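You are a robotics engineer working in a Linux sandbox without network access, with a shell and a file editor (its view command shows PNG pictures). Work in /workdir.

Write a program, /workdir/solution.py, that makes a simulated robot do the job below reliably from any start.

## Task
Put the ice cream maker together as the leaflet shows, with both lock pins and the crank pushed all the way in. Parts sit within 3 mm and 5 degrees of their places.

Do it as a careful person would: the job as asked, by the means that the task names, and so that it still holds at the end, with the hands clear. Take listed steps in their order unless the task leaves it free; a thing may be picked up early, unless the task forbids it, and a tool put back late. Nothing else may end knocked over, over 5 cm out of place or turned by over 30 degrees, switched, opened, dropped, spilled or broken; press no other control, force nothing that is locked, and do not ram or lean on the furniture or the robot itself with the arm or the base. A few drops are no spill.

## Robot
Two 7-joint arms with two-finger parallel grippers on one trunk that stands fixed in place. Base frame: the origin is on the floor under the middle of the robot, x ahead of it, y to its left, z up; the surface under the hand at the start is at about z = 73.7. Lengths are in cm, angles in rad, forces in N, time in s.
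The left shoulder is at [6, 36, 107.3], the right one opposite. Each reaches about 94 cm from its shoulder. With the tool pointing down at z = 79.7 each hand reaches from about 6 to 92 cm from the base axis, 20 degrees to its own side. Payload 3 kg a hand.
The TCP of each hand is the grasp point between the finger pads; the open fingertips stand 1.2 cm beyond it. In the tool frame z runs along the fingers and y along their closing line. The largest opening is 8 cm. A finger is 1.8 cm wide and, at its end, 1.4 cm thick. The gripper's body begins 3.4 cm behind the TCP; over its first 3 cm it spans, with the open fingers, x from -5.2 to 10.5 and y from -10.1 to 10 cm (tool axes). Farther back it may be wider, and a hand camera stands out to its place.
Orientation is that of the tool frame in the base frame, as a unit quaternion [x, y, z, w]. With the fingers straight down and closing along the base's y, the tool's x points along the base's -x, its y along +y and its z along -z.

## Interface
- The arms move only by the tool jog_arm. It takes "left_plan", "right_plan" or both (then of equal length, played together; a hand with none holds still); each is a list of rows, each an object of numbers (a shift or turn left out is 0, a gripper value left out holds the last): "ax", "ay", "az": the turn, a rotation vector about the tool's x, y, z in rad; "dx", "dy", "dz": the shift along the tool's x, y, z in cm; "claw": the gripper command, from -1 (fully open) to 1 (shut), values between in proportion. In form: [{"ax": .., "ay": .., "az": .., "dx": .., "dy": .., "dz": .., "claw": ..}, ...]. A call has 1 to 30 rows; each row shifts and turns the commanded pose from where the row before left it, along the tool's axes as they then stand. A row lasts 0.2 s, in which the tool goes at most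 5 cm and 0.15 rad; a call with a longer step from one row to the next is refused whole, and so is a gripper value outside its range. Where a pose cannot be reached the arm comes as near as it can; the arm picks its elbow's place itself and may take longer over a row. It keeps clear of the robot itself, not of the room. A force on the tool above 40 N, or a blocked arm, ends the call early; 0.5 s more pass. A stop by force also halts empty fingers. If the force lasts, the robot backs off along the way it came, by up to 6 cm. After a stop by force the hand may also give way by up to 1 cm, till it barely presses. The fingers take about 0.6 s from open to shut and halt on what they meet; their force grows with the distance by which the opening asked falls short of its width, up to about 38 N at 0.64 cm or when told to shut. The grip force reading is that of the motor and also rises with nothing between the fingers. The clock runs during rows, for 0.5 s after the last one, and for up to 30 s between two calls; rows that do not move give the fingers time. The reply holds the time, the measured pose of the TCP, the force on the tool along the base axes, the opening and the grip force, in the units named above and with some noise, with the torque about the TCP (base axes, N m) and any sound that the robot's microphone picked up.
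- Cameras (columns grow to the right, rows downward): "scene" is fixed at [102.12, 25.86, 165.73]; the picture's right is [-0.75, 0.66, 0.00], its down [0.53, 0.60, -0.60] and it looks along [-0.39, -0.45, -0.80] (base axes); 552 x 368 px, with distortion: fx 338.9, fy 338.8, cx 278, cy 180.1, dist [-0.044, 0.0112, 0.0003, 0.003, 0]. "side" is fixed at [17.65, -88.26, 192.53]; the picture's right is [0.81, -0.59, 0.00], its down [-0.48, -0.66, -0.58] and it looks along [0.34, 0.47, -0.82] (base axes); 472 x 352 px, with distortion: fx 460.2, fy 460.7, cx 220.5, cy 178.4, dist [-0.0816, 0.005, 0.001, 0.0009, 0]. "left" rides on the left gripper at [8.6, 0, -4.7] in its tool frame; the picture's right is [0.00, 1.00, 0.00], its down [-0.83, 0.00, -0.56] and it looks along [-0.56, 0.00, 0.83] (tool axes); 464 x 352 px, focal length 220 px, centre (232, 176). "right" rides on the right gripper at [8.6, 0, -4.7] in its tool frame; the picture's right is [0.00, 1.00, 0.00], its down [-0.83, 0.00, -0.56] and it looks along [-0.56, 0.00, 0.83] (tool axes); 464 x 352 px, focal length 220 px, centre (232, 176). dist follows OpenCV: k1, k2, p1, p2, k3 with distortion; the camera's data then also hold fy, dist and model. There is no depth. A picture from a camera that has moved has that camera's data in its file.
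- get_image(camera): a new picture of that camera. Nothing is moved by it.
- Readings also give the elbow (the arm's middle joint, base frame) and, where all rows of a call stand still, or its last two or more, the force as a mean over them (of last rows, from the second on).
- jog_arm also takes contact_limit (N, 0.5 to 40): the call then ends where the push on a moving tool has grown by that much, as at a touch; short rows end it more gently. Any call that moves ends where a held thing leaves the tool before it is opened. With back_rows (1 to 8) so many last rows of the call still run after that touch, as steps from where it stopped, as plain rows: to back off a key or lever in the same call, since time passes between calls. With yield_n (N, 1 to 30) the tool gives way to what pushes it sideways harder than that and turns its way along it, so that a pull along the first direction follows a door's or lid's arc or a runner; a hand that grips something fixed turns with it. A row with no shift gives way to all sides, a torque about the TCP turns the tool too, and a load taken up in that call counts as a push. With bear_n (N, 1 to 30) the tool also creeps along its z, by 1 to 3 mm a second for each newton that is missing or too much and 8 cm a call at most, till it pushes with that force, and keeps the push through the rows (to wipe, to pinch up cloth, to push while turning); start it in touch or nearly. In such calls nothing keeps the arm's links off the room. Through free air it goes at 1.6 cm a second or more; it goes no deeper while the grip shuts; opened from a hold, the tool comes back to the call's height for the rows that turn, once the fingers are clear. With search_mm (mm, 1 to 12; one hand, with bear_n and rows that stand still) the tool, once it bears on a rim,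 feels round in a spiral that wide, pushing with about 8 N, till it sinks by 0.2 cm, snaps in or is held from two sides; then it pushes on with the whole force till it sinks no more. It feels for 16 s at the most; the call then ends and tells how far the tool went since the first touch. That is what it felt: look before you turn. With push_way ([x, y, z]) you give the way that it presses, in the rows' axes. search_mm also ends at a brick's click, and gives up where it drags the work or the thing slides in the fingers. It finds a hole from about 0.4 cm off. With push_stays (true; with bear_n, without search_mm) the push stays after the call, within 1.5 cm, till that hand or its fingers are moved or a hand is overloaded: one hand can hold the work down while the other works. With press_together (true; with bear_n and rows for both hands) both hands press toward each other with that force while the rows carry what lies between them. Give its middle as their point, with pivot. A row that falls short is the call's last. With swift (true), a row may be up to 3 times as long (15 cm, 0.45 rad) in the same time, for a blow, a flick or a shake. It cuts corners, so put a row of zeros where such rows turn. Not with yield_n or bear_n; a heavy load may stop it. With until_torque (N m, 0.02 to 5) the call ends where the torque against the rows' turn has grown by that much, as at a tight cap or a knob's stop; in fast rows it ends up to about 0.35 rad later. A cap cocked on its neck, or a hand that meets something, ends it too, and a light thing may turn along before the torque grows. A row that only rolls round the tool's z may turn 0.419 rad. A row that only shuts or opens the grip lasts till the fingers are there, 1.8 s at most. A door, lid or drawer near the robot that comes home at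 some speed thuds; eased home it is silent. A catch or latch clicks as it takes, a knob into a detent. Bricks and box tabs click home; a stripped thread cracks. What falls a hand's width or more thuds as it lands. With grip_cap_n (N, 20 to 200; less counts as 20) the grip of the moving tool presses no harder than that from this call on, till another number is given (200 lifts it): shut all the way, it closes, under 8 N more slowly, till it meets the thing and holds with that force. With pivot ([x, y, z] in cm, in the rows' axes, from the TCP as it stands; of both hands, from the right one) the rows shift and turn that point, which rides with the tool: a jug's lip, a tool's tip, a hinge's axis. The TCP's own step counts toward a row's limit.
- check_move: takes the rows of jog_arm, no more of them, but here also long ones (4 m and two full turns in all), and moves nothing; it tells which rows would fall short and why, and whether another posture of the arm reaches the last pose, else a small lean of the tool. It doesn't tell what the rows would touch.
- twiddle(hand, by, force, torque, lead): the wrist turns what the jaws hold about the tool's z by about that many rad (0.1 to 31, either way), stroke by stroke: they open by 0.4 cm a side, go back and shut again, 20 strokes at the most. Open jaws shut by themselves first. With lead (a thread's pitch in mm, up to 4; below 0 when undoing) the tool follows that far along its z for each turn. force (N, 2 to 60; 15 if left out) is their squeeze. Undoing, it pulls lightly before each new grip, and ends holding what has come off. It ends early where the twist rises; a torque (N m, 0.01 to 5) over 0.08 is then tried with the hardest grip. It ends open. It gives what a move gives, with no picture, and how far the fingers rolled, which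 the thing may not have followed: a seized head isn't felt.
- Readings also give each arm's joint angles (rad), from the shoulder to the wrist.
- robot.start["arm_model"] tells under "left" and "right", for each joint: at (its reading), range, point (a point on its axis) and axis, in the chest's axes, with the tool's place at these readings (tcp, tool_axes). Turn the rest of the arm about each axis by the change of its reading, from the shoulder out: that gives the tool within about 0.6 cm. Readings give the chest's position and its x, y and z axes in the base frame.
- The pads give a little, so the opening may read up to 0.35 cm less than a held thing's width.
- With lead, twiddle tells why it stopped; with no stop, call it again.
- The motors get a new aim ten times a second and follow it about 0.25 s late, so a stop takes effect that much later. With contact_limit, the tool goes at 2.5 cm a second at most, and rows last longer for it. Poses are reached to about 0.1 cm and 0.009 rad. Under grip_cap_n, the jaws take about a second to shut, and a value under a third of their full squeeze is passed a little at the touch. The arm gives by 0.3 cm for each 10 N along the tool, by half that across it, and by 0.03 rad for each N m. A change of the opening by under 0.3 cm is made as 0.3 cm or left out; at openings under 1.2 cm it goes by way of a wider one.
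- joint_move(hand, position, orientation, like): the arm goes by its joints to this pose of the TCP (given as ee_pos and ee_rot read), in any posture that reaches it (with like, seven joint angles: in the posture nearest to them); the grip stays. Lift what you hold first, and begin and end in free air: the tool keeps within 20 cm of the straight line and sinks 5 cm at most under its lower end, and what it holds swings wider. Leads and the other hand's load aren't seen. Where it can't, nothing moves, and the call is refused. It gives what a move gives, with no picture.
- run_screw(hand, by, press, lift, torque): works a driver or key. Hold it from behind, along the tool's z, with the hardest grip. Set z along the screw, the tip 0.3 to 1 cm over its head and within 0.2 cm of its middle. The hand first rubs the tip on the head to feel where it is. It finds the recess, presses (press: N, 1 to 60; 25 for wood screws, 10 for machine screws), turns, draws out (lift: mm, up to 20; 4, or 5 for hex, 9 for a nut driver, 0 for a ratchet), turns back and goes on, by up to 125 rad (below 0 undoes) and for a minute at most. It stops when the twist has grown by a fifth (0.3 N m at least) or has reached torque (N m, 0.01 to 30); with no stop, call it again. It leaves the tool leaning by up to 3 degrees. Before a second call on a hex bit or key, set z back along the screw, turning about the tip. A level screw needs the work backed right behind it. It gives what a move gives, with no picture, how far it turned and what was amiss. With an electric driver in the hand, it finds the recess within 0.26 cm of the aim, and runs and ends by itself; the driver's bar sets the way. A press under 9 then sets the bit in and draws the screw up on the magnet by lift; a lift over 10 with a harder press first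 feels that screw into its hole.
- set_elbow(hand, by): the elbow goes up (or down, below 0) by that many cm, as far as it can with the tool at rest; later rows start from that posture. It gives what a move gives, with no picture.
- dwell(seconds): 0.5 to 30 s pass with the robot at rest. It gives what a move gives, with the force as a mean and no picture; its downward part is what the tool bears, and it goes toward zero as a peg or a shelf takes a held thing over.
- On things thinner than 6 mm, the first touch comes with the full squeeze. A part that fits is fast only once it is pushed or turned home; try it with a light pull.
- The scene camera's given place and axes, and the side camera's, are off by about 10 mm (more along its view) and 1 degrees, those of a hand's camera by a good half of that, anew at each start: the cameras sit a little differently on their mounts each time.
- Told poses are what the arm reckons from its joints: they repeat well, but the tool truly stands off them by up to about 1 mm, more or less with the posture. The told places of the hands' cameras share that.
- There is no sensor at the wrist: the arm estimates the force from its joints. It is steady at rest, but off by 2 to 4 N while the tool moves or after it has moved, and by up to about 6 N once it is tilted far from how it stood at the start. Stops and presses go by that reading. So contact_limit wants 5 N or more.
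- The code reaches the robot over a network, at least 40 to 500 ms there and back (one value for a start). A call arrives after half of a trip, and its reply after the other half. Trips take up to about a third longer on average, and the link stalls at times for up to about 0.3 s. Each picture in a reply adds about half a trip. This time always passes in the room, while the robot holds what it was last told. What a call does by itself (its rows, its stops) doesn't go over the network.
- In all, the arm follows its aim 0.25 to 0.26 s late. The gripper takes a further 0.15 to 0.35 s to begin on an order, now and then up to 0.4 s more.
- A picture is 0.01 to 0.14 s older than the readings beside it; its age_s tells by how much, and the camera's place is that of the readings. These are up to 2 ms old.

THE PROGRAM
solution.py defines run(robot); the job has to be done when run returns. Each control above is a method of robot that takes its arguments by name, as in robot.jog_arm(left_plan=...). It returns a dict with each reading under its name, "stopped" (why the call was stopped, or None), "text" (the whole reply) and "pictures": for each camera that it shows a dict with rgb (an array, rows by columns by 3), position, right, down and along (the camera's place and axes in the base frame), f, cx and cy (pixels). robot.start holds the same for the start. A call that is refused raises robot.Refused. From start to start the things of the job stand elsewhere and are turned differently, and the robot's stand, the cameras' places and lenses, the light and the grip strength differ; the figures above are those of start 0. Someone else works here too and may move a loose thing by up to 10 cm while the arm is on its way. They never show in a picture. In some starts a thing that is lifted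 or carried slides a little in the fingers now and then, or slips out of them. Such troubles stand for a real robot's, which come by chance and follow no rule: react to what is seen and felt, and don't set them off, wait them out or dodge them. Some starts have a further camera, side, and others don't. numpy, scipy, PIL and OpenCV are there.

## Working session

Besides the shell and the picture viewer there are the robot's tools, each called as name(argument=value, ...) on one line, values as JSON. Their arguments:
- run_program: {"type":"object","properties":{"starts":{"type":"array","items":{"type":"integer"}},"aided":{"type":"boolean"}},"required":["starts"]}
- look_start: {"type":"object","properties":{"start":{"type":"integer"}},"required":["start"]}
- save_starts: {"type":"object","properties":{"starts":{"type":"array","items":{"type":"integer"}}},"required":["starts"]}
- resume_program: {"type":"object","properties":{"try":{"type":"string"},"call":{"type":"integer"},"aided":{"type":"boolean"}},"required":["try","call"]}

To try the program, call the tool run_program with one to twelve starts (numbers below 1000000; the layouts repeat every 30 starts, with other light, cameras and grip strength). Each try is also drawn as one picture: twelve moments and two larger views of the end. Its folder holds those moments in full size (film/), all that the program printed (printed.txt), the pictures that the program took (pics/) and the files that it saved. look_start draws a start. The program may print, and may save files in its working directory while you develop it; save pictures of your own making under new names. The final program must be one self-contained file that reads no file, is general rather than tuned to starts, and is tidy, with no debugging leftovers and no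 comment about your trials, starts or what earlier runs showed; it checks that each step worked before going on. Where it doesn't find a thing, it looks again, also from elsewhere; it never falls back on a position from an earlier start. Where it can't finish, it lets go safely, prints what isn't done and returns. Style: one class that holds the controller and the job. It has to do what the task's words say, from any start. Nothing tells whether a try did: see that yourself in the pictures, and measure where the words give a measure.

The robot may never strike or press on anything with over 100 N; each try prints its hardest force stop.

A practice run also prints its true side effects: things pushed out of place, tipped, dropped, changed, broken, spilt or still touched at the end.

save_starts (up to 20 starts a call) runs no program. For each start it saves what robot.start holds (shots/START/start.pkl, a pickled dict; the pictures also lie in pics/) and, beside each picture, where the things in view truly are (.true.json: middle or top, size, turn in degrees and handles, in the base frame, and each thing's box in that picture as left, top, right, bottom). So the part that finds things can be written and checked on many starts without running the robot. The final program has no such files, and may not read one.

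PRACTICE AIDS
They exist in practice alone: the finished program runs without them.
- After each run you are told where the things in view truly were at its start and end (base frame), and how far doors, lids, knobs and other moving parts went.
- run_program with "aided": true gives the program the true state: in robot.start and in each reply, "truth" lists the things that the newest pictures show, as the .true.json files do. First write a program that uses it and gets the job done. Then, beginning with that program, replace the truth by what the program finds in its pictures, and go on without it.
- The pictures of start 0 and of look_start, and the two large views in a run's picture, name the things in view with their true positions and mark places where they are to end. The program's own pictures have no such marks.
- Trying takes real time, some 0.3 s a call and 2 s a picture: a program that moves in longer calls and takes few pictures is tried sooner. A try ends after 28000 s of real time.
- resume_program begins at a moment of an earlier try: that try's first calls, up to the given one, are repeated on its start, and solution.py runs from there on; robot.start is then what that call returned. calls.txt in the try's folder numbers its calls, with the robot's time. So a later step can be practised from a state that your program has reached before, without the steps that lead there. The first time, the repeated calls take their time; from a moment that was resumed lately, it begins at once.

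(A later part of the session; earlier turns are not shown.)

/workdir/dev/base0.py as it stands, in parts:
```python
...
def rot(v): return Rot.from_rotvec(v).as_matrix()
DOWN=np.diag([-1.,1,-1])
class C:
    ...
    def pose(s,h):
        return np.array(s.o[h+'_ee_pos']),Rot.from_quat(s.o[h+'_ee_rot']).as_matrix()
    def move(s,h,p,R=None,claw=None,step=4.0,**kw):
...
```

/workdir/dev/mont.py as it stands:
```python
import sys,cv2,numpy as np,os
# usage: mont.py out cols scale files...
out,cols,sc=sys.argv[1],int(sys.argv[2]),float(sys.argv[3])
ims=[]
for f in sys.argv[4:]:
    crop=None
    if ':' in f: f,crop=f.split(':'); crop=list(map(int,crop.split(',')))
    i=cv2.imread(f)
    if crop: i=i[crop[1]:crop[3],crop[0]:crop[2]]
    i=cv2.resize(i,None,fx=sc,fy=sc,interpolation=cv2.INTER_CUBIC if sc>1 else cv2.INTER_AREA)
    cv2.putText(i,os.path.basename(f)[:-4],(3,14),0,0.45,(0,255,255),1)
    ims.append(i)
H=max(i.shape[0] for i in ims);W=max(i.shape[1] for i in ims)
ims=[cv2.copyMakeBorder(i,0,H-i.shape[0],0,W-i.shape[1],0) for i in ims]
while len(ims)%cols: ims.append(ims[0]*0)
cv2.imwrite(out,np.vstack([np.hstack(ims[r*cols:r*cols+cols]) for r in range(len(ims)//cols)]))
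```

run_program(starts=[0], aided=true)

```text
start 0: the program ran to its end; ended at 24 s after 16 calls; force stops 3, the hardest at 64 N; side effects: icecream tub is still touched; picture: runs/005_start0/film.png
truly, at the start (base frame, cm): ice cream tub middle [75.4, -29.1, 81.3], turned -2.0 degrees; cream can middle [75.6, 16.8, 79.7], turned 10.0 degrees; dasher middle [67.9, 4.5, 81.4], turned -121.0 degrees; can cover middle [88.8, 5.6, 75.5], turned 10.0 degrees; drive gear middle [80.3, -3.0, 74.9], turned -121.0 degrees; gear frame middle [70.5, -55.3, 77.2], turned -88.0 degrees; lock pin middle [53.1, -47.4, 75.1], turned -88.0 degrees; lock pin middle [53.3, -53.4, 75.1], turned -88.0 degrees; hand crank middle [58.3, -58.0, 75.3], turned -88.0 degrees; can tray middle [77.7, 6.2, 75.1], turned -121.0 degrees; gear tray middle [62.1, -55.6, 74.4], turned -88.0 degrees
truly, at the end (base frame, cm): ice cream tub middle [81.0, -29.0, 81.3], turned 5.0 degrees; cream can middle [75.6, 16.8, 79.7], turned 10.0 degrees; dasher middle [67.9, 4.5, 81.4], turned -121.0 degrees; can cover middle [88.8, 5.6, 75.5], turned 10.0 degrees; drive gear middle [80.3, -3.0, 74.9], turned -121.0 degrees; gear frame middle [70.5, -55.3, 77.2], turned -88.0 degrees; lock pin middle [53.1, -47.4, 75.1], turned -88.0 degrees; lock pin middle [53.3, -53.4, 75.1], turned -88.0 degrees; hand crank middle [58.3, -58.0, 75.3], turned -88.0 degrees; ice cream maker leaflet middle [106.4, -35.6, 86.9], turned -108.0 degrees; can tray middle [77.7, 6.2, 75.1], turned -121.0 degrees
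move right [ 70. -36. 110.] err [-0.02 -0.34  0.09] [-0.012 -0.002  0.007] None [0.4, 1.9, 2.7] 8.0 [1.63, -0.935, -1.532, 2.201, -2.41, 0.583, -1.524]
move right [ 89.09 -29.98  90.13] err [-2.28 -0.7   4.24] [ 0.048 -0.044  0.006] stopped in row 8 (right hand): the arm was blocked (hand on something outside); the commanded pose is now the measured one [-1.2, 0.2, 2.2] 8.0 [2.777, -0.892, -2.541, 1.649, -2.864, 1.089, -0.62]
move right [100.73 -23.24  92.16] err [-8.58 -4.75  2.18] [ 0.02  -0.055  0.009] None [0.2, 0.0, 17.9] 8.0 [2.85, -1.08, -2.494, 1.337, -2.834, 1.007, -0.763]
move right [ 96.23 -42.81  91.23] err [-3.05 11.1   3.21] [ 0.002 -0.046  0.015] stopped in row 3 (right hand): the arm was blocked (hand on something outside); the commanded pose is now the measured one [-0.2, 0.4, 2.1] 8.0 [2.843, -1.08, -2.545, 1.292, -2.841, 0.962, -0.717]
move right [ 92.51 -41.6   83.81] err [ 0.78  9.81 10.9 ] [ 0.006 -0.031  0.022] stopped in row 2 (right hand): the arm was blocked (hand on something outside); the commanded pose is now the measured one [-1.1, 0.1, 2.3] 8.0 [2.843, -1.084, -2.543, 1.286, -2.859, 0.965, -0.703]
move right [ 89.   -40.46  83.52] err [ 3.42  6.04 10.21] [-0.004  0.326  0.003] stopped in row 3 (right hand): the force on the tool passed its limit at 50 N (the readings are from after the stop); the commanded pose is now the measured one [-3.5, -1.9, 7.9] 8.0 [2.716, -1.087, -2.429, 1.325, -2.784, 0.85, -0.86]
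move right [ 94.66 -21.27  84.36] err [-1.13 -9.16  8.76] [-0.002  0.2    0.003] stopped in row 3 (right hand): the force on the tool passed its limit at 58 N (the readings are from after the stop); the commanded pose is now the measured one [0.1, -0.9, 5.4] 8.0 [2.763, -1.154, -2.375, 1.215, -2.608, 0.777, -1.059]
move right [ 97.84 -22.31  84.28] err [-2.77 -7.32  9.23] [-0.002 -0.228 -0.023] stopped in row 3 (right hand): the force on the tool passed its limit at 64 N (the readings are from after the stop); the commanded pose is now the measured one [-1.2, -1.4, 8.6] 8.0 [2.812, -1.216, -2.374, 1.11, -2.7, 0.801, -1.049]
```

```bash
cd /workdir; ls runs/005_start0/pics/*right.png; f=($(ls runs/005_start0/pics/*right.png)); python3 dev/mont.py tmp/a.png 1 3 ${f[4]}:0,0,464,300 ${f[6]}:0,0,464,260
```

```text
runs/005_start0/pics/000_right.png
runs/005_start0/pics/005_right.png
runs/005_start0/pics/007_right.png
runs/005_start0/pics/010_right.png
runs/005_start0/pics/012_right.png
runs/005_start0/pics/015_right.png
runs/005_start0/pics/017_right.png
runs/005_start0/pics/019_right.png
```

View /workdir/tmp/a.png

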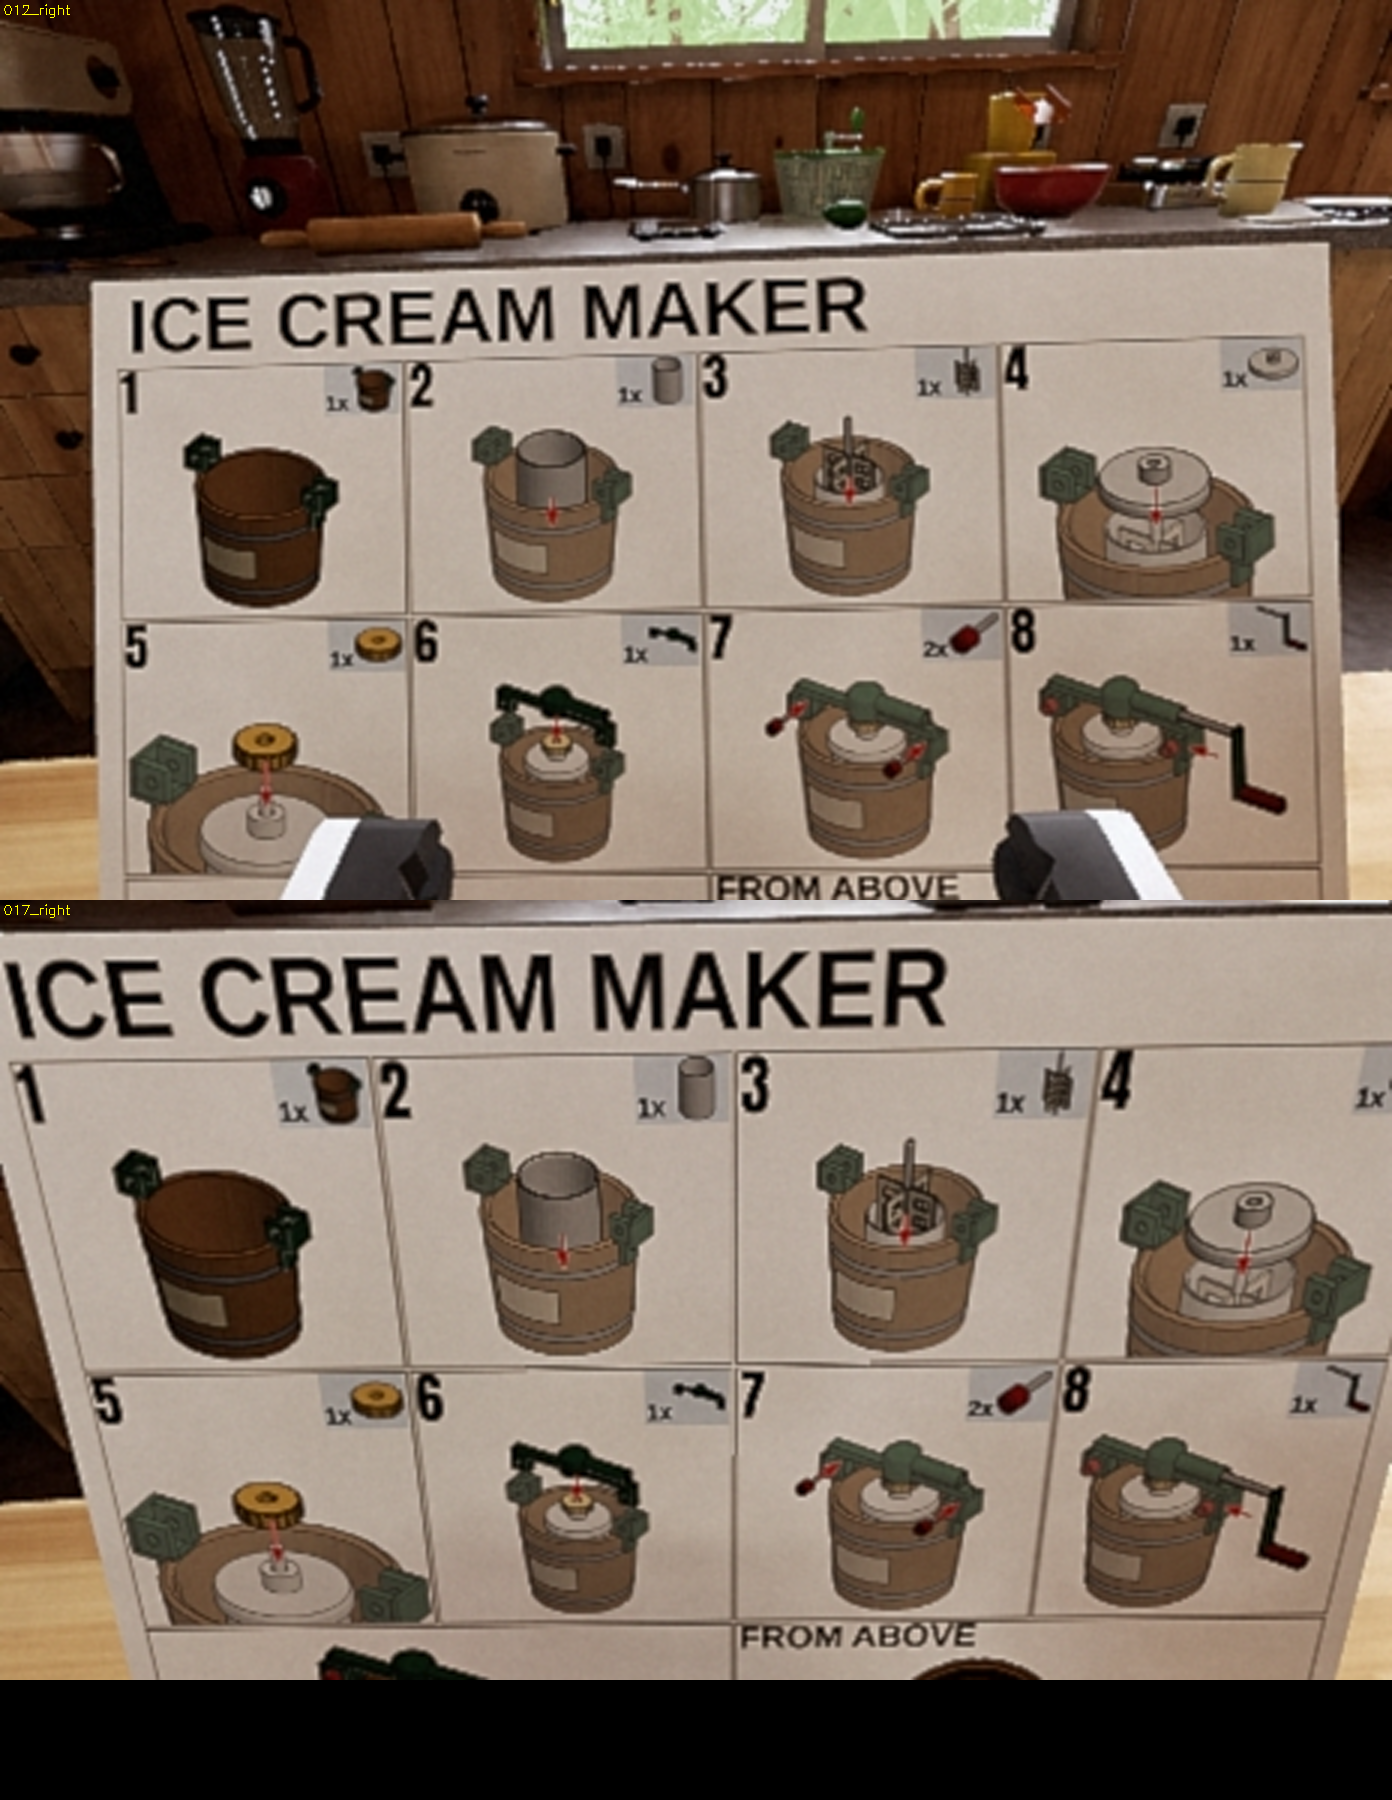

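```bash
cd /workdir; cat dev/base0.py > solution.py; cat >> solution.py <<'E'
def run(robot):
    c=C(robot)
    T={t['name']:t for t in robot.start['truth']}
    def view(h,P,yaw,d=8,tilt=0):
        R=rot([0,0,np.radians(yaw)])@rot([0,-np.radians(tilt),0])@DOWN
        c.move(h,np.array(P)-R[:,2]*d,R); robot.get_image(camera=h)
    def up(h,z=100):
        p,R=c.pose(h); c.move(h,[p[0],p[1],z],R)
    def top(n): 
        t=T[n]; return np.array(t['centre'][:2]+[t['foot_top_z'][1]])
    if T['ice cream tub']['centre'][1]<-20:
        h='right'
        for n,d in (('lock pin',3.5),('hand crank',7),('gear frame',6)):
            P=top(n); c.move(h,P+[0,0,15],DOWN)
            for yaw in (0,-85,0,90,170,90):
                if yaw in(0,90) and c.__dict__.get('seen')==(n,yaw): continue
                view(h,P,yaw,d)
        P=top('gear frame'); view(h,P-[0,0,2],0,9,25); view(h,P+[0,8,-2],-70,8,20); up(h,92);view(h,P+[0,-8,-2],0,8,0);view(h,P+[0,-8,-2],80,8,20)
        up(h); P=top('ice cream tub')
        for yaw in (90,0,-85,0): view(h,P,yaw,6)
        view(h,P,0,12,-30)
        view(h,P+[-9,0,0],0,6,0)
        view(h,P+[-9,0,-1],80,6,30)
        view(h,P+[-9,0,-1],0,6,30)
        view(h,P+[-9,0,-1],-80,6,30)
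    else:
        h='left'
        for n,d in (('cream can',6),('dasher',4),('can cover',4),('drive gear',3.5)):
            P=top(n); up(h); c.move(h,[P[0],P[1],100],DOWN)
            if n in('cream can','dasher'):
                for yaw in (0,45,90): view(h,P,yaw,d)
                view(h,P,0,d+3,-30)
                view(h,P-[0,0,4],45,d+9,35)
            else:
                c.move(h,[P[0],P[1],100],rot([0,0,1.5])@DOWN)
                c.move(h,[P[0],P[1],100],rot([0,0,3.3])@DOWN)
                view(h,P,190,d+4);view(h,P,190,d);up(h);c.move(h,[P[0],P[1],100],rot([0,0,1.5])@DOWN)
E
python3 dev/mont.py tmp/a.png 1 3 runs/005_start0/pics/019_right.png:0,60,464,300
```

```text
(no output)
```

run_program(starts=[0,23], aided=true)

```text
start 0: the program ran to its end; ended at 129 s after 67 calls; force stops 0; side effects: none; picture: runs/006_start0/film.png
truly, at the start (base frame, cm): ice cream tub middle [75.4, -29.1, 81.3], turned -2.0 degrees; cream can middle [75.6, 16.8, 79.7], turned 10.0 degrees; dasher middle [67.9, 4.5, 81.4], turned -121.0 degrees; can cover middle [88.8, 5.6, 75.5], turned 10.0 degrees; drive gear middle [80.3, -3.0, 74.9], turned -121.0 degrees; gear frame middle [70.5, -55.3, 77.2], turned -88.0 degrees; lock pin middle [53.1, -47.4, 75.1], turned -88.0 degrees; lock pin middle [53.3, -53.4, 75.1], turned -88.0 degrees; hand crank middle [58.3, -58.0, 75.3], turned -88.0 degrees; can tray middle [77.7, 6.2, 75.1], turned -121.0 degrees; gear tray middle [62.1, -55.6, 74.4], turned -88.0 degrees
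truly, at the end (base frame, cm): ice cream tub middle [75.4, -29.1, 81.3], turned -2.0 degrees; cream can middle [75.6, 16.8, 79.7], turned 10.0 degrees; dasher middle [67.9, 4.5, 81.4], turned -121.0 degrees; can cover middle [88.8, 5.6, 75.5], turned 10.0 degrees; drive gear middle [80.3, -3.0, 74.9], turned -121.0 degrees; gear frame middle [70.5, -55.3, 77.2], turned -88.0 degrees; lock pin middle [53.1, -47.4, 75.1], turned -88.0 degrees; lock pin middle [53.3, -53.4, 75.1], turned -88.0 degrees; hand crank middle [58.3, -58.0, 75.3], turned -88.0 degrees; can tray middle [77.7, 6.2, 75.1], turned -121.0 degrees; gear tray middle [62.1, -55.6, 74.4], turned -88.0 degrees; ice cream maker leaflet middle [106.4, -35.6, 86.9], turned -108.0 degrees
5, -0.506, 0.862, -2.958]
move right [ 70.5 -55.3  86.1] err [0.03 0.01 0.08] [-0.01   0.001  0.008] None [1.1, 0.8, -0.2] 8.0 [-0.595, 0.67, 0.351, 1.698, -0.298, 0.833, -1.674]
move right [ 66.7  -55.3   86.26] err [ 0.   -0.03 -0.03] [-0.006 -0.003 -0.001] None [0.6, 1.8, 1.0] 8.0 [-0.553, 0.492, 0.264, 2.161, 0.284, 0.093, -0.623]
move right [ 69.56 -44.73  85.62] err [-0.01  0.02 -0.06] [ 0.    -0.002  0.003] None [0.8, 0.1, 1.7] 8.0 [0.684, 0.737, -0.798, 1.969, 0.332, 0.525, 1.005]
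move right [ 69.55 -44.71  92.  ] err [-0.05 -0.02 -0.02] [-0.     0.    -0.003] None [0.8, -0.4, 0.9] 8.0 [0.763, 0.625, -0.902, 1.976, 0.253, 0.63, 1.021]
move right [ 70.5 -63.3  86.1] err [0.06 0.04 0.04] [-0.002  0.002 -0.006] None [1.2, 1.4, 1.1] 8.0 [-0.112, 0.749, -0.351, 1.564, 0.309, 0.885, -0.578]
move right [ 70.02 -65.99  85.62] err [-0.03 -0.08 -0.03] [0.002 0.001 0.003] None [0.8, 2.5, -0.1] 8.0 [-0.543, 0.813, 0.04, 1.401, 0.344, 1.07, -2.093]
move right [ 69.99 -66.07 100.  ] err [0.01 0.01 0.02] [ 0.001 -0.     0.004] None [0.3, 1.4, -0.2] 8.0 [-0.553, 0.639, 0.044, 1.325, 0.312, 1.311, -2.005]
move right [ 75.4 -29.1  94.9] err [-0.04 -0.01 -0.01] [ 0.004  0.007 -0.006] None [0.1, 0.6, -0.1] 8.0 [0.044, 0.574, 0.07, 1.569, -0.054, 0.997, -1.445]
move right [ 75.4 -29.1  94.9] err [-0.14  0.04  0.04] [-0.006 -0.002  0.004] None [-0.2, 1.2, -0.3] 8.0 [0.241, 0.578, -0.173, 1.571, 0.117, 1.0, 0.035]
move right [ 75.4 -29.1  94.9] err [ 0.02  0.05 -0.09] [ 0.004 -0.004  0.001] None [1.7, 0.2, 0.6] 8.0 [0.454, 0.627, -0.44, 1.55, 0.291, 1.037, 1.421]
move right [ 75.4 -29.1  94.9] err [0.05 0.   0.13] [-0.004 -0.002 -0.006] None [1.6, 0.4, 0.6] 8.0 [0.241, 0.583, -0.175, 1.56, 0.117, 1.007, 0.026]
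move right [ 81.4  -29.1   99.29] err [-2.58  0.06 -1.84] [-0.001 -0.235 -0.004] None [-0.5, 0.9, 0.9] 8.0 [0.138, 1.059, -0.138, 0.621, 0.14, 1.756, 0.052]
move right [ 66.4 -29.1  94.9] err [-0.06 -0.03 -0.06] [-0.004  0.004  0.004] None [1.3, -0.4, 0.2] 8.0 [0.283, 0.323, -0.18, 1.974, 0.08, 0.855, 0.063]
move right [ 65.88 -32.05  93.1 ] err [0.   0.04 0.1 ] [ 0.001  0.005 -0.005] None [-0.2, 2.3, -0.3] 8.0 [-0.148, 0.325, 0.117, 2.053, 0.681, 0.813, -1.927]
move right [ 63.4 -29.1  93.1] err [-0.05 -0.05 -0.06] [0.001 0.006 0.004] None [0.1, 0.7, 0.4] 8.0 [0.714, 0.246, -0.511, 2.424, 0.449, -0.003, -0.201]
move right [ 65.88 -26.15  93.1 ] err [0.   0.04 0.02] [-0.002 -0.004  0.008] None [0.7, -0.2, 0.7] 8.0 [1.405, 1.012, -1.295, 1.941, 0.541, 0.944, 1.337]

start 23: the program ran to its end; ended at 60 s after 44 calls; force stops 0; side effects: none; picture: runs/006_start23/film.png
truly, at the start (base frame, cm): ice cream tub middle [75.8, 15.5, 82.3], turned -9.0 degrees; cream can middle [60.8, 54.7, 80.7], turned -179.0 degrees; dasher middle [57.3, 39.9, 82.4], turned -91.0 degrees; can cover middle [72.5, 53.5, 76.5], turned -134.0 degrees; drive gear middle [71.8, 39.8, 75.9], turned -91.0 degrees; gear frame middle [83.4, -17.4, 77.9], turned 112.0 degrees; lock pin middle [65.8, -6.7, 76.1], turned -73.0 degrees; lock pin middle [67.5, -12.4, 76.1], turned -73.0 degrees; hand crank middle [73.5, -15.6, 76.3], turned -73.0 degrees; can tray middle [64.9, 46.4, 76.1], turned -91.0 degrees; gear tray middle [76.6, -12.3, 75.4], turned -73.0 degrees
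truly, at the end (base frame, cm): ice cream tub middle [75.8, 15.5, 82.3], turned -9.0 degrees; cream can middle [60.8, 54.7, 80.7], turned -179.0 degrees; dasher middle [57.3, 39.9, 82.4], turned -91.0 degrees; can cover middle [72.5, 53.5, 76.5], turned -134.0 degrees; drive gear middle [71.8, 39.8, 75.9], turned -91.0 degrees; gear frame middle [83.4, -17.4, 77.9], turned 112.0 degrees; lock pin middle [65.8, -6.7, 76.1], turned -73.0 degrees; lock pin middle [67.5, -12.4, 76.1], turned -73.0 degrees; hand crank middle [73.5, -15.6, 76.3], turned -73.0 degrees; can tray middle [64.9, 46.4, 76.1], turned -91.0 degrees; gear tray middle [76.6, -12.3, 75.4], turned -73.0 degrees
246, 2.637, -1.166, 0.534, 1.861]
move left [ 52.1   34.57 100.  ] err [-0.01 -0.01 -0.13] [-0.001  0.003  0.002] None [1.2, -1.4, 0.2] 8.01 [0.34, -0.258, -0.239, 2.635, -1.045, 0.607, 1.726]
move left [ 72.5  53.5 100. ] err [ 0.   -0.09  0.22] [ 0.    -0.002  0.006] None [-0.3, -0.4, 0.0] 8.01 [0.094, 0.525, -0.431, 1.56, 0.237, 1.105, -0.398]
move left [ 72.5  53.5 100. ] err [ 0.    0.09 -0.1 ] [ 0.004 -0.004 -0.006] None [0.0, -0.1, 2.5] 8.01 [0.26, 0.583, -0.649, 1.559, 0.375, 1.124, 1.033]
move left [ 72.5  53.5 100. ] err [-0.02 -0.09  0.05] [0.002 0.002 0.371] None [-0.9, 0.3, 0.8] 8.01 [0.616, 1.555, -1.854, 1.473, 1.583, 1.852, 2.07]
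move left [72.5 53.5 85.8] err [ 0.   -0.07 14.21] [0.002 0.    0.387] None [-1.1, 0.7, 1.1] 8.01 [0.614, 1.553, -1.852, 1.471, 1.581, 1.852, 2.072]
move left [72.5 53.5 81.8] err [ 0.   -0.06 18.03] [0.    0.    0.387] None [-0.2, 1.7, 0.4] 8.01 [0.623, 1.529, -1.824, 1.475, 1.553, 1.826, 2.07]
move left [ 72.5   53.44 100.  ] err [ 0.   -0.01  0.07] [ 0.002 -0.     0.   ] None [0.9, 1.5, 0.6] 8.01 [0.623, 1.525, -1.826, 1.471, 1.55, 1.827, 2.072]
move left [ 72.5  53.5 100. ] err [-0.05  0.09 -0.06] [0.002 0.007 0.004] None [-0.6, -0.2, 1.4] 8.01 [0.642, 1.393, -1.696, 1.471, 1.408, 1.717, 0.644]
move left [ 72.45  53.59 100.  ] err [ 0.02 -0.01 -0.07] [-0.003  0.    -0.003] None [-0.2, -0.2, 1.2] 8.01 [0.642, 1.393, -1.696, 1.471, 1.408, 1.717, 0.649]
move left [ 71.8  39.8 100. ] err [ 0.02 -0.07  0.04] [-0.002 -0.002  0.   ] None [0.5, 2.2, -0.3] 8.01 [0.944, 1.36, -1.689, 1.614, 1.353, 1.676, -0.693]
move left [ 71.8  39.8 100. ] err [ 0.01  0.04 -0.04] [-0.003 -0.006 -0.003] None [0.8, -1.1, -0.2] 8.01 [0.93, 1.422, -1.737, 1.607, 1.408, 1.728, 0.801]
move left [ 71.8  39.8 100. ] err [ 0.    0.04 -0.01] [-0.002 -0.     0.514] None [-3.2, 0.9, -1.3] 8.01 [0.908, 1.525, -1.822, 1.606, 1.515, 1.82, 2.073]
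move left [71.8 39.8 84. ] err [-1.000e-02 -3.000e-02  1.578e+01] [-0.002 -0.     0.532] None [-1.0, -0.1, -0.5] 8.01 [0.906, 1.545, -1.834, 1.609, 1.534, 1.834, 2.072]
move left [71.8 39.8 80. ] err [-0.04 -0.18 19.59] [-0.002 -0.     0.532] None [-0.5, 0.1, 0.6] 8.01 [0.909, 1.546, -1.831, 1.613, 1.534, 1.831, 2.073]
move left [ 71.76  39.62 100.  ] err [0.02 0.04 0.05] [0. 0. 0.] None [-0.8, -0.7, -2.4] 8.01 [0.901, 1.56, -1.852, 1.607, 1.55, 1.854, 2.073]
move left [ 71.8  39.8 100. ] err [-0.01 -0.09  0.01] [0.    0.    0.007] None [-0.4, 0.6, 0.4] 8.01 [0.932, 1.417, -1.735, 1.609, 1.408, 1.726, 0.791]
```

```bash
cd /workdir; f=($(ls runs/006_start0/pics/*right.png)); echo ${#f[@]}; python3 dev/mont.py tmp/a.png 3 1.35 ${f[1]} ${f[2]} ${f[5]} ${f[7]} ${f[8]} ${f[10]} ${f[13]} ${f[14]} ${f[16]}; python3 dev/mont.py tmp/b.png 3 1.35 ${f[19]} ${f[20]} ${f[22]} ${f[23]} ${f[27]} ${f[28]} ${f[29]} ${f[30]} ${f[31]}
```

```text
32
```

View /workdir/tmp/a.png

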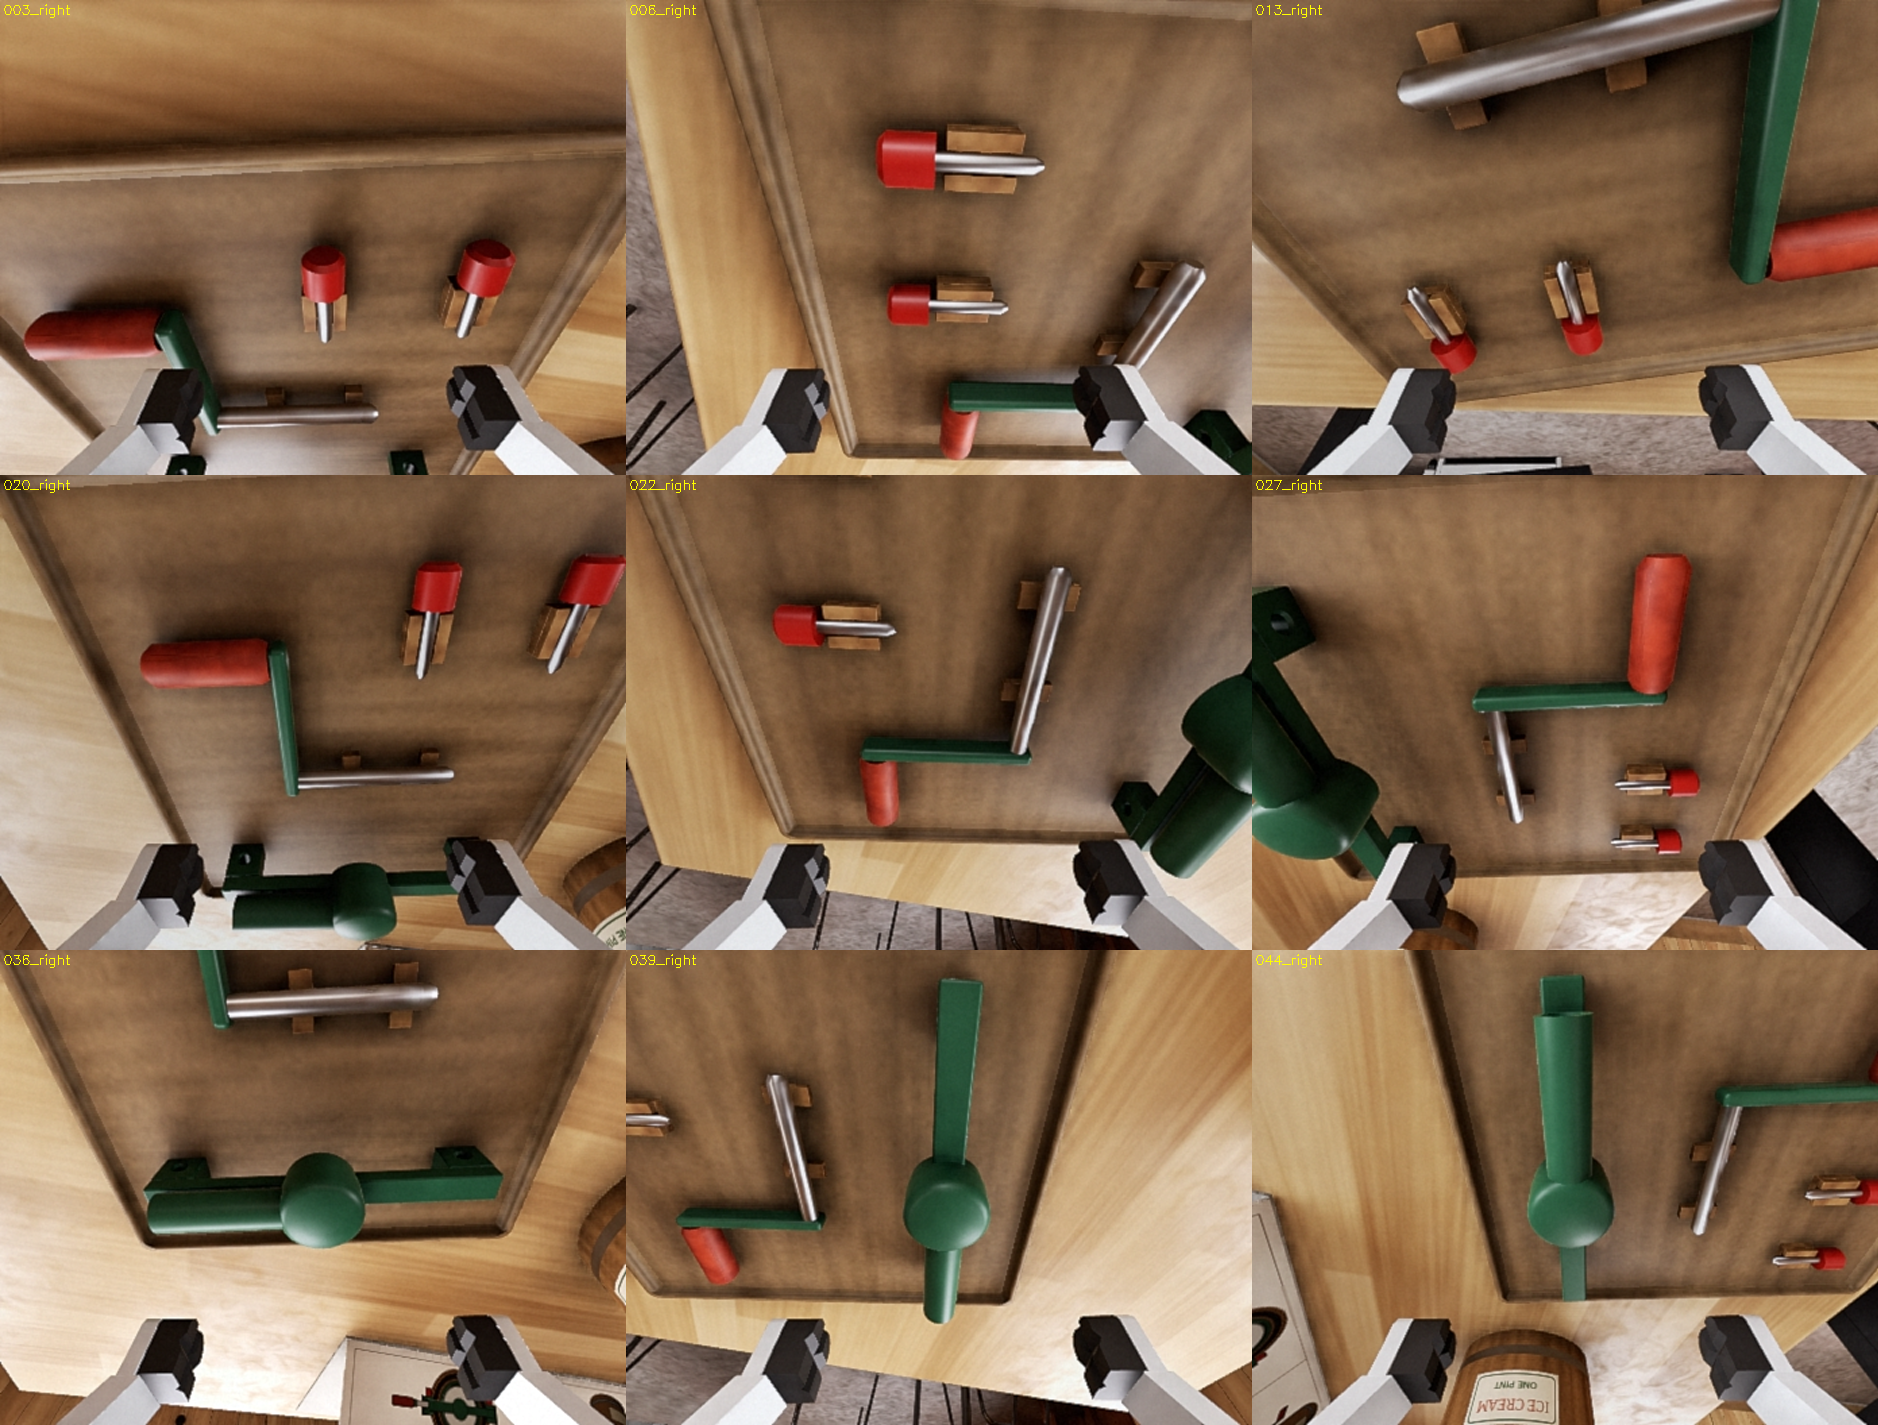

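View /workdir/tmp/b.png

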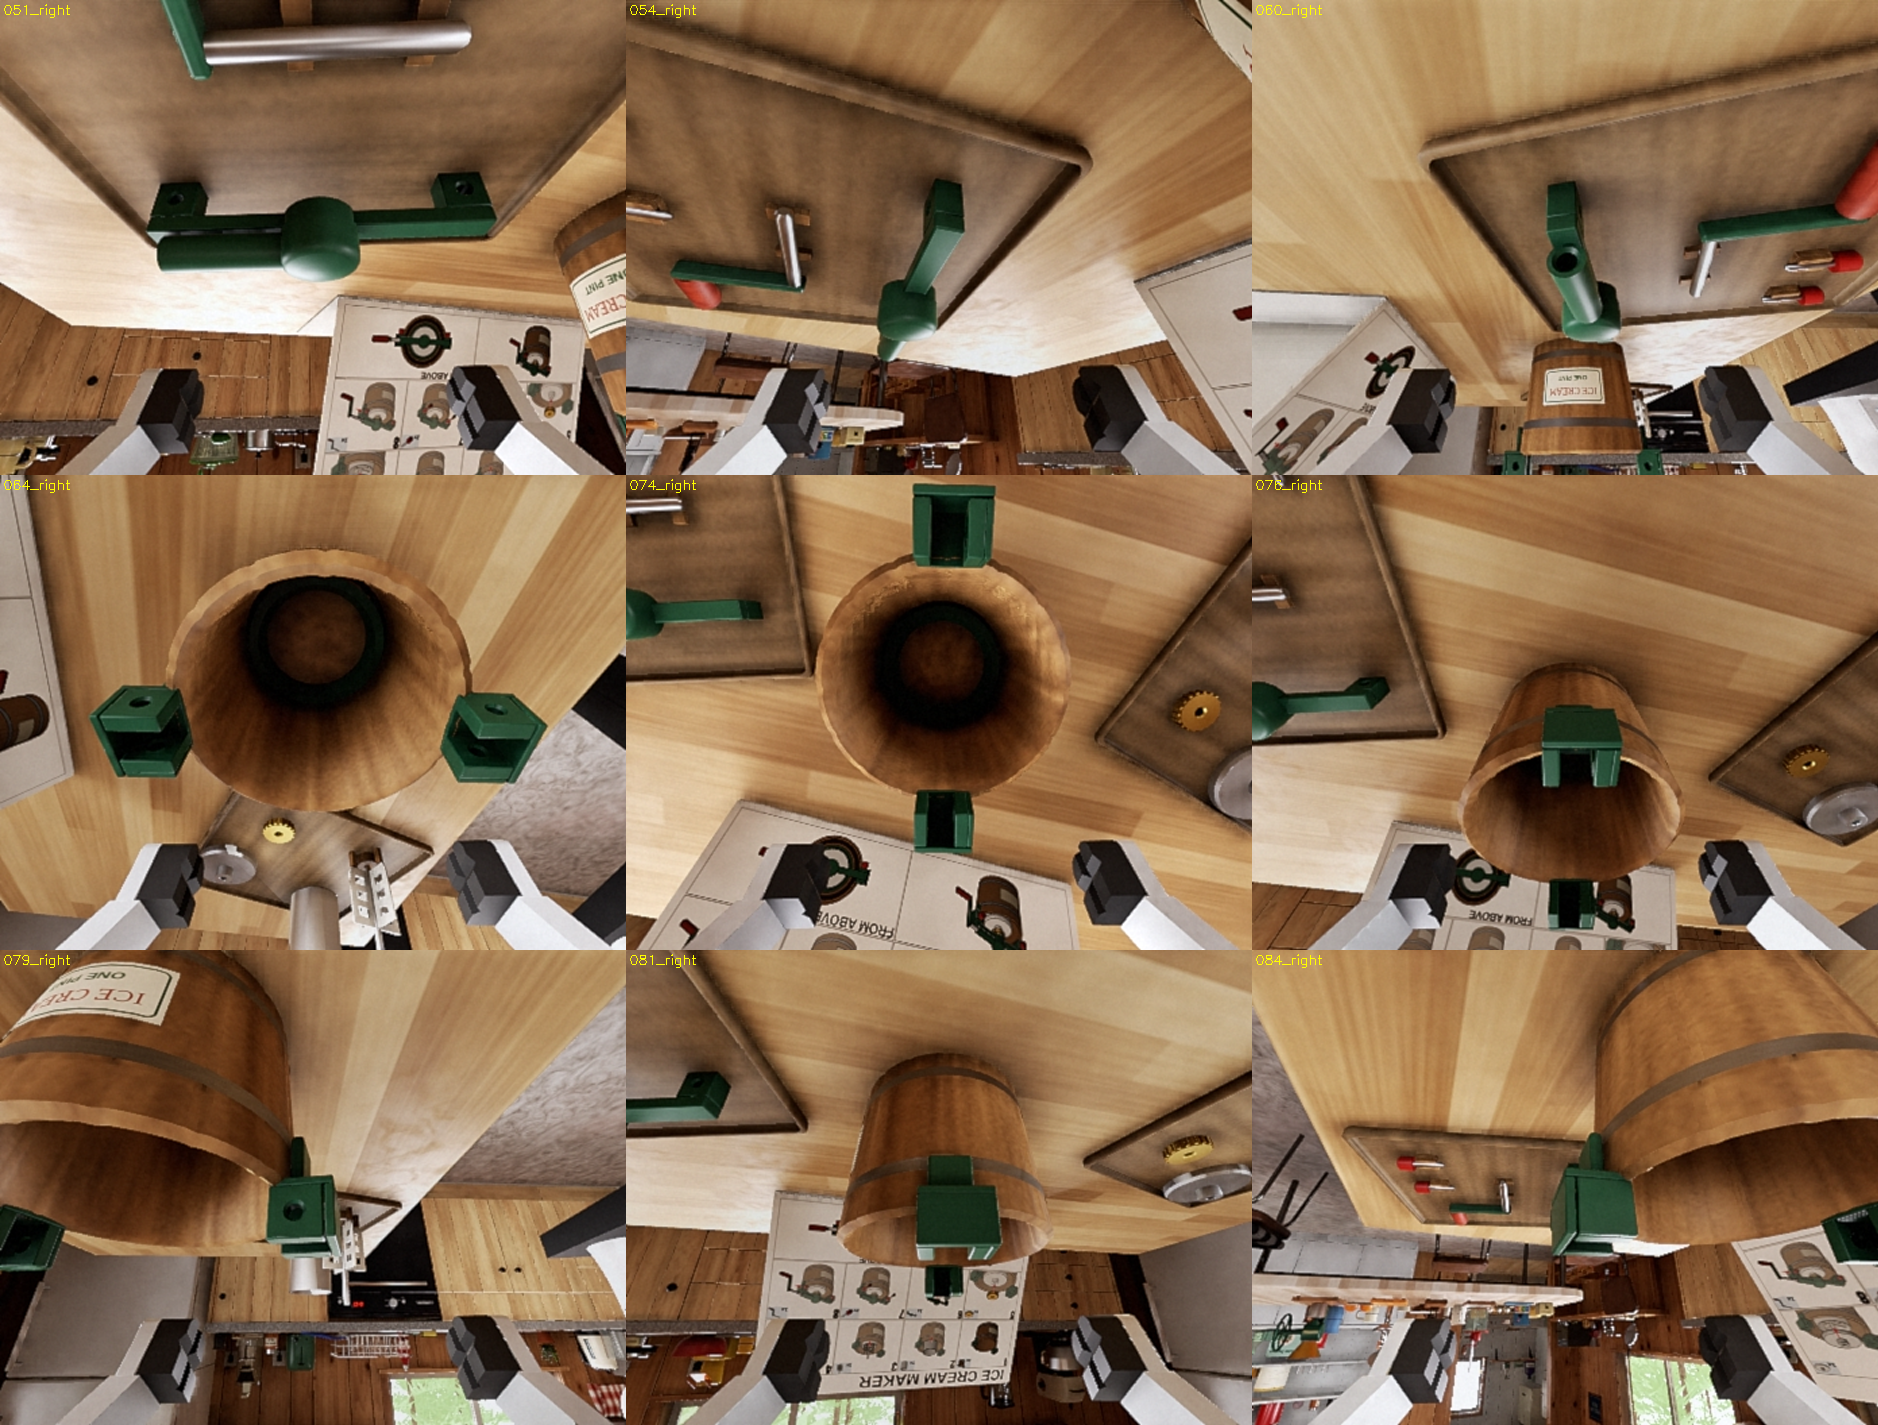

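```bash
cd /workdir; f=($(ls runs/006_start23/pics/*left.png)); echo ${#f[@]}; python3 dev/mont.py tmp/a.png 3 1.35 ${f[1]} ${f[3]} ${f[4]} ${f[5]} ${f[6]} ${f[7]} ${f[8]} ${f[9]} ${f[10]}
```

```text
15
```

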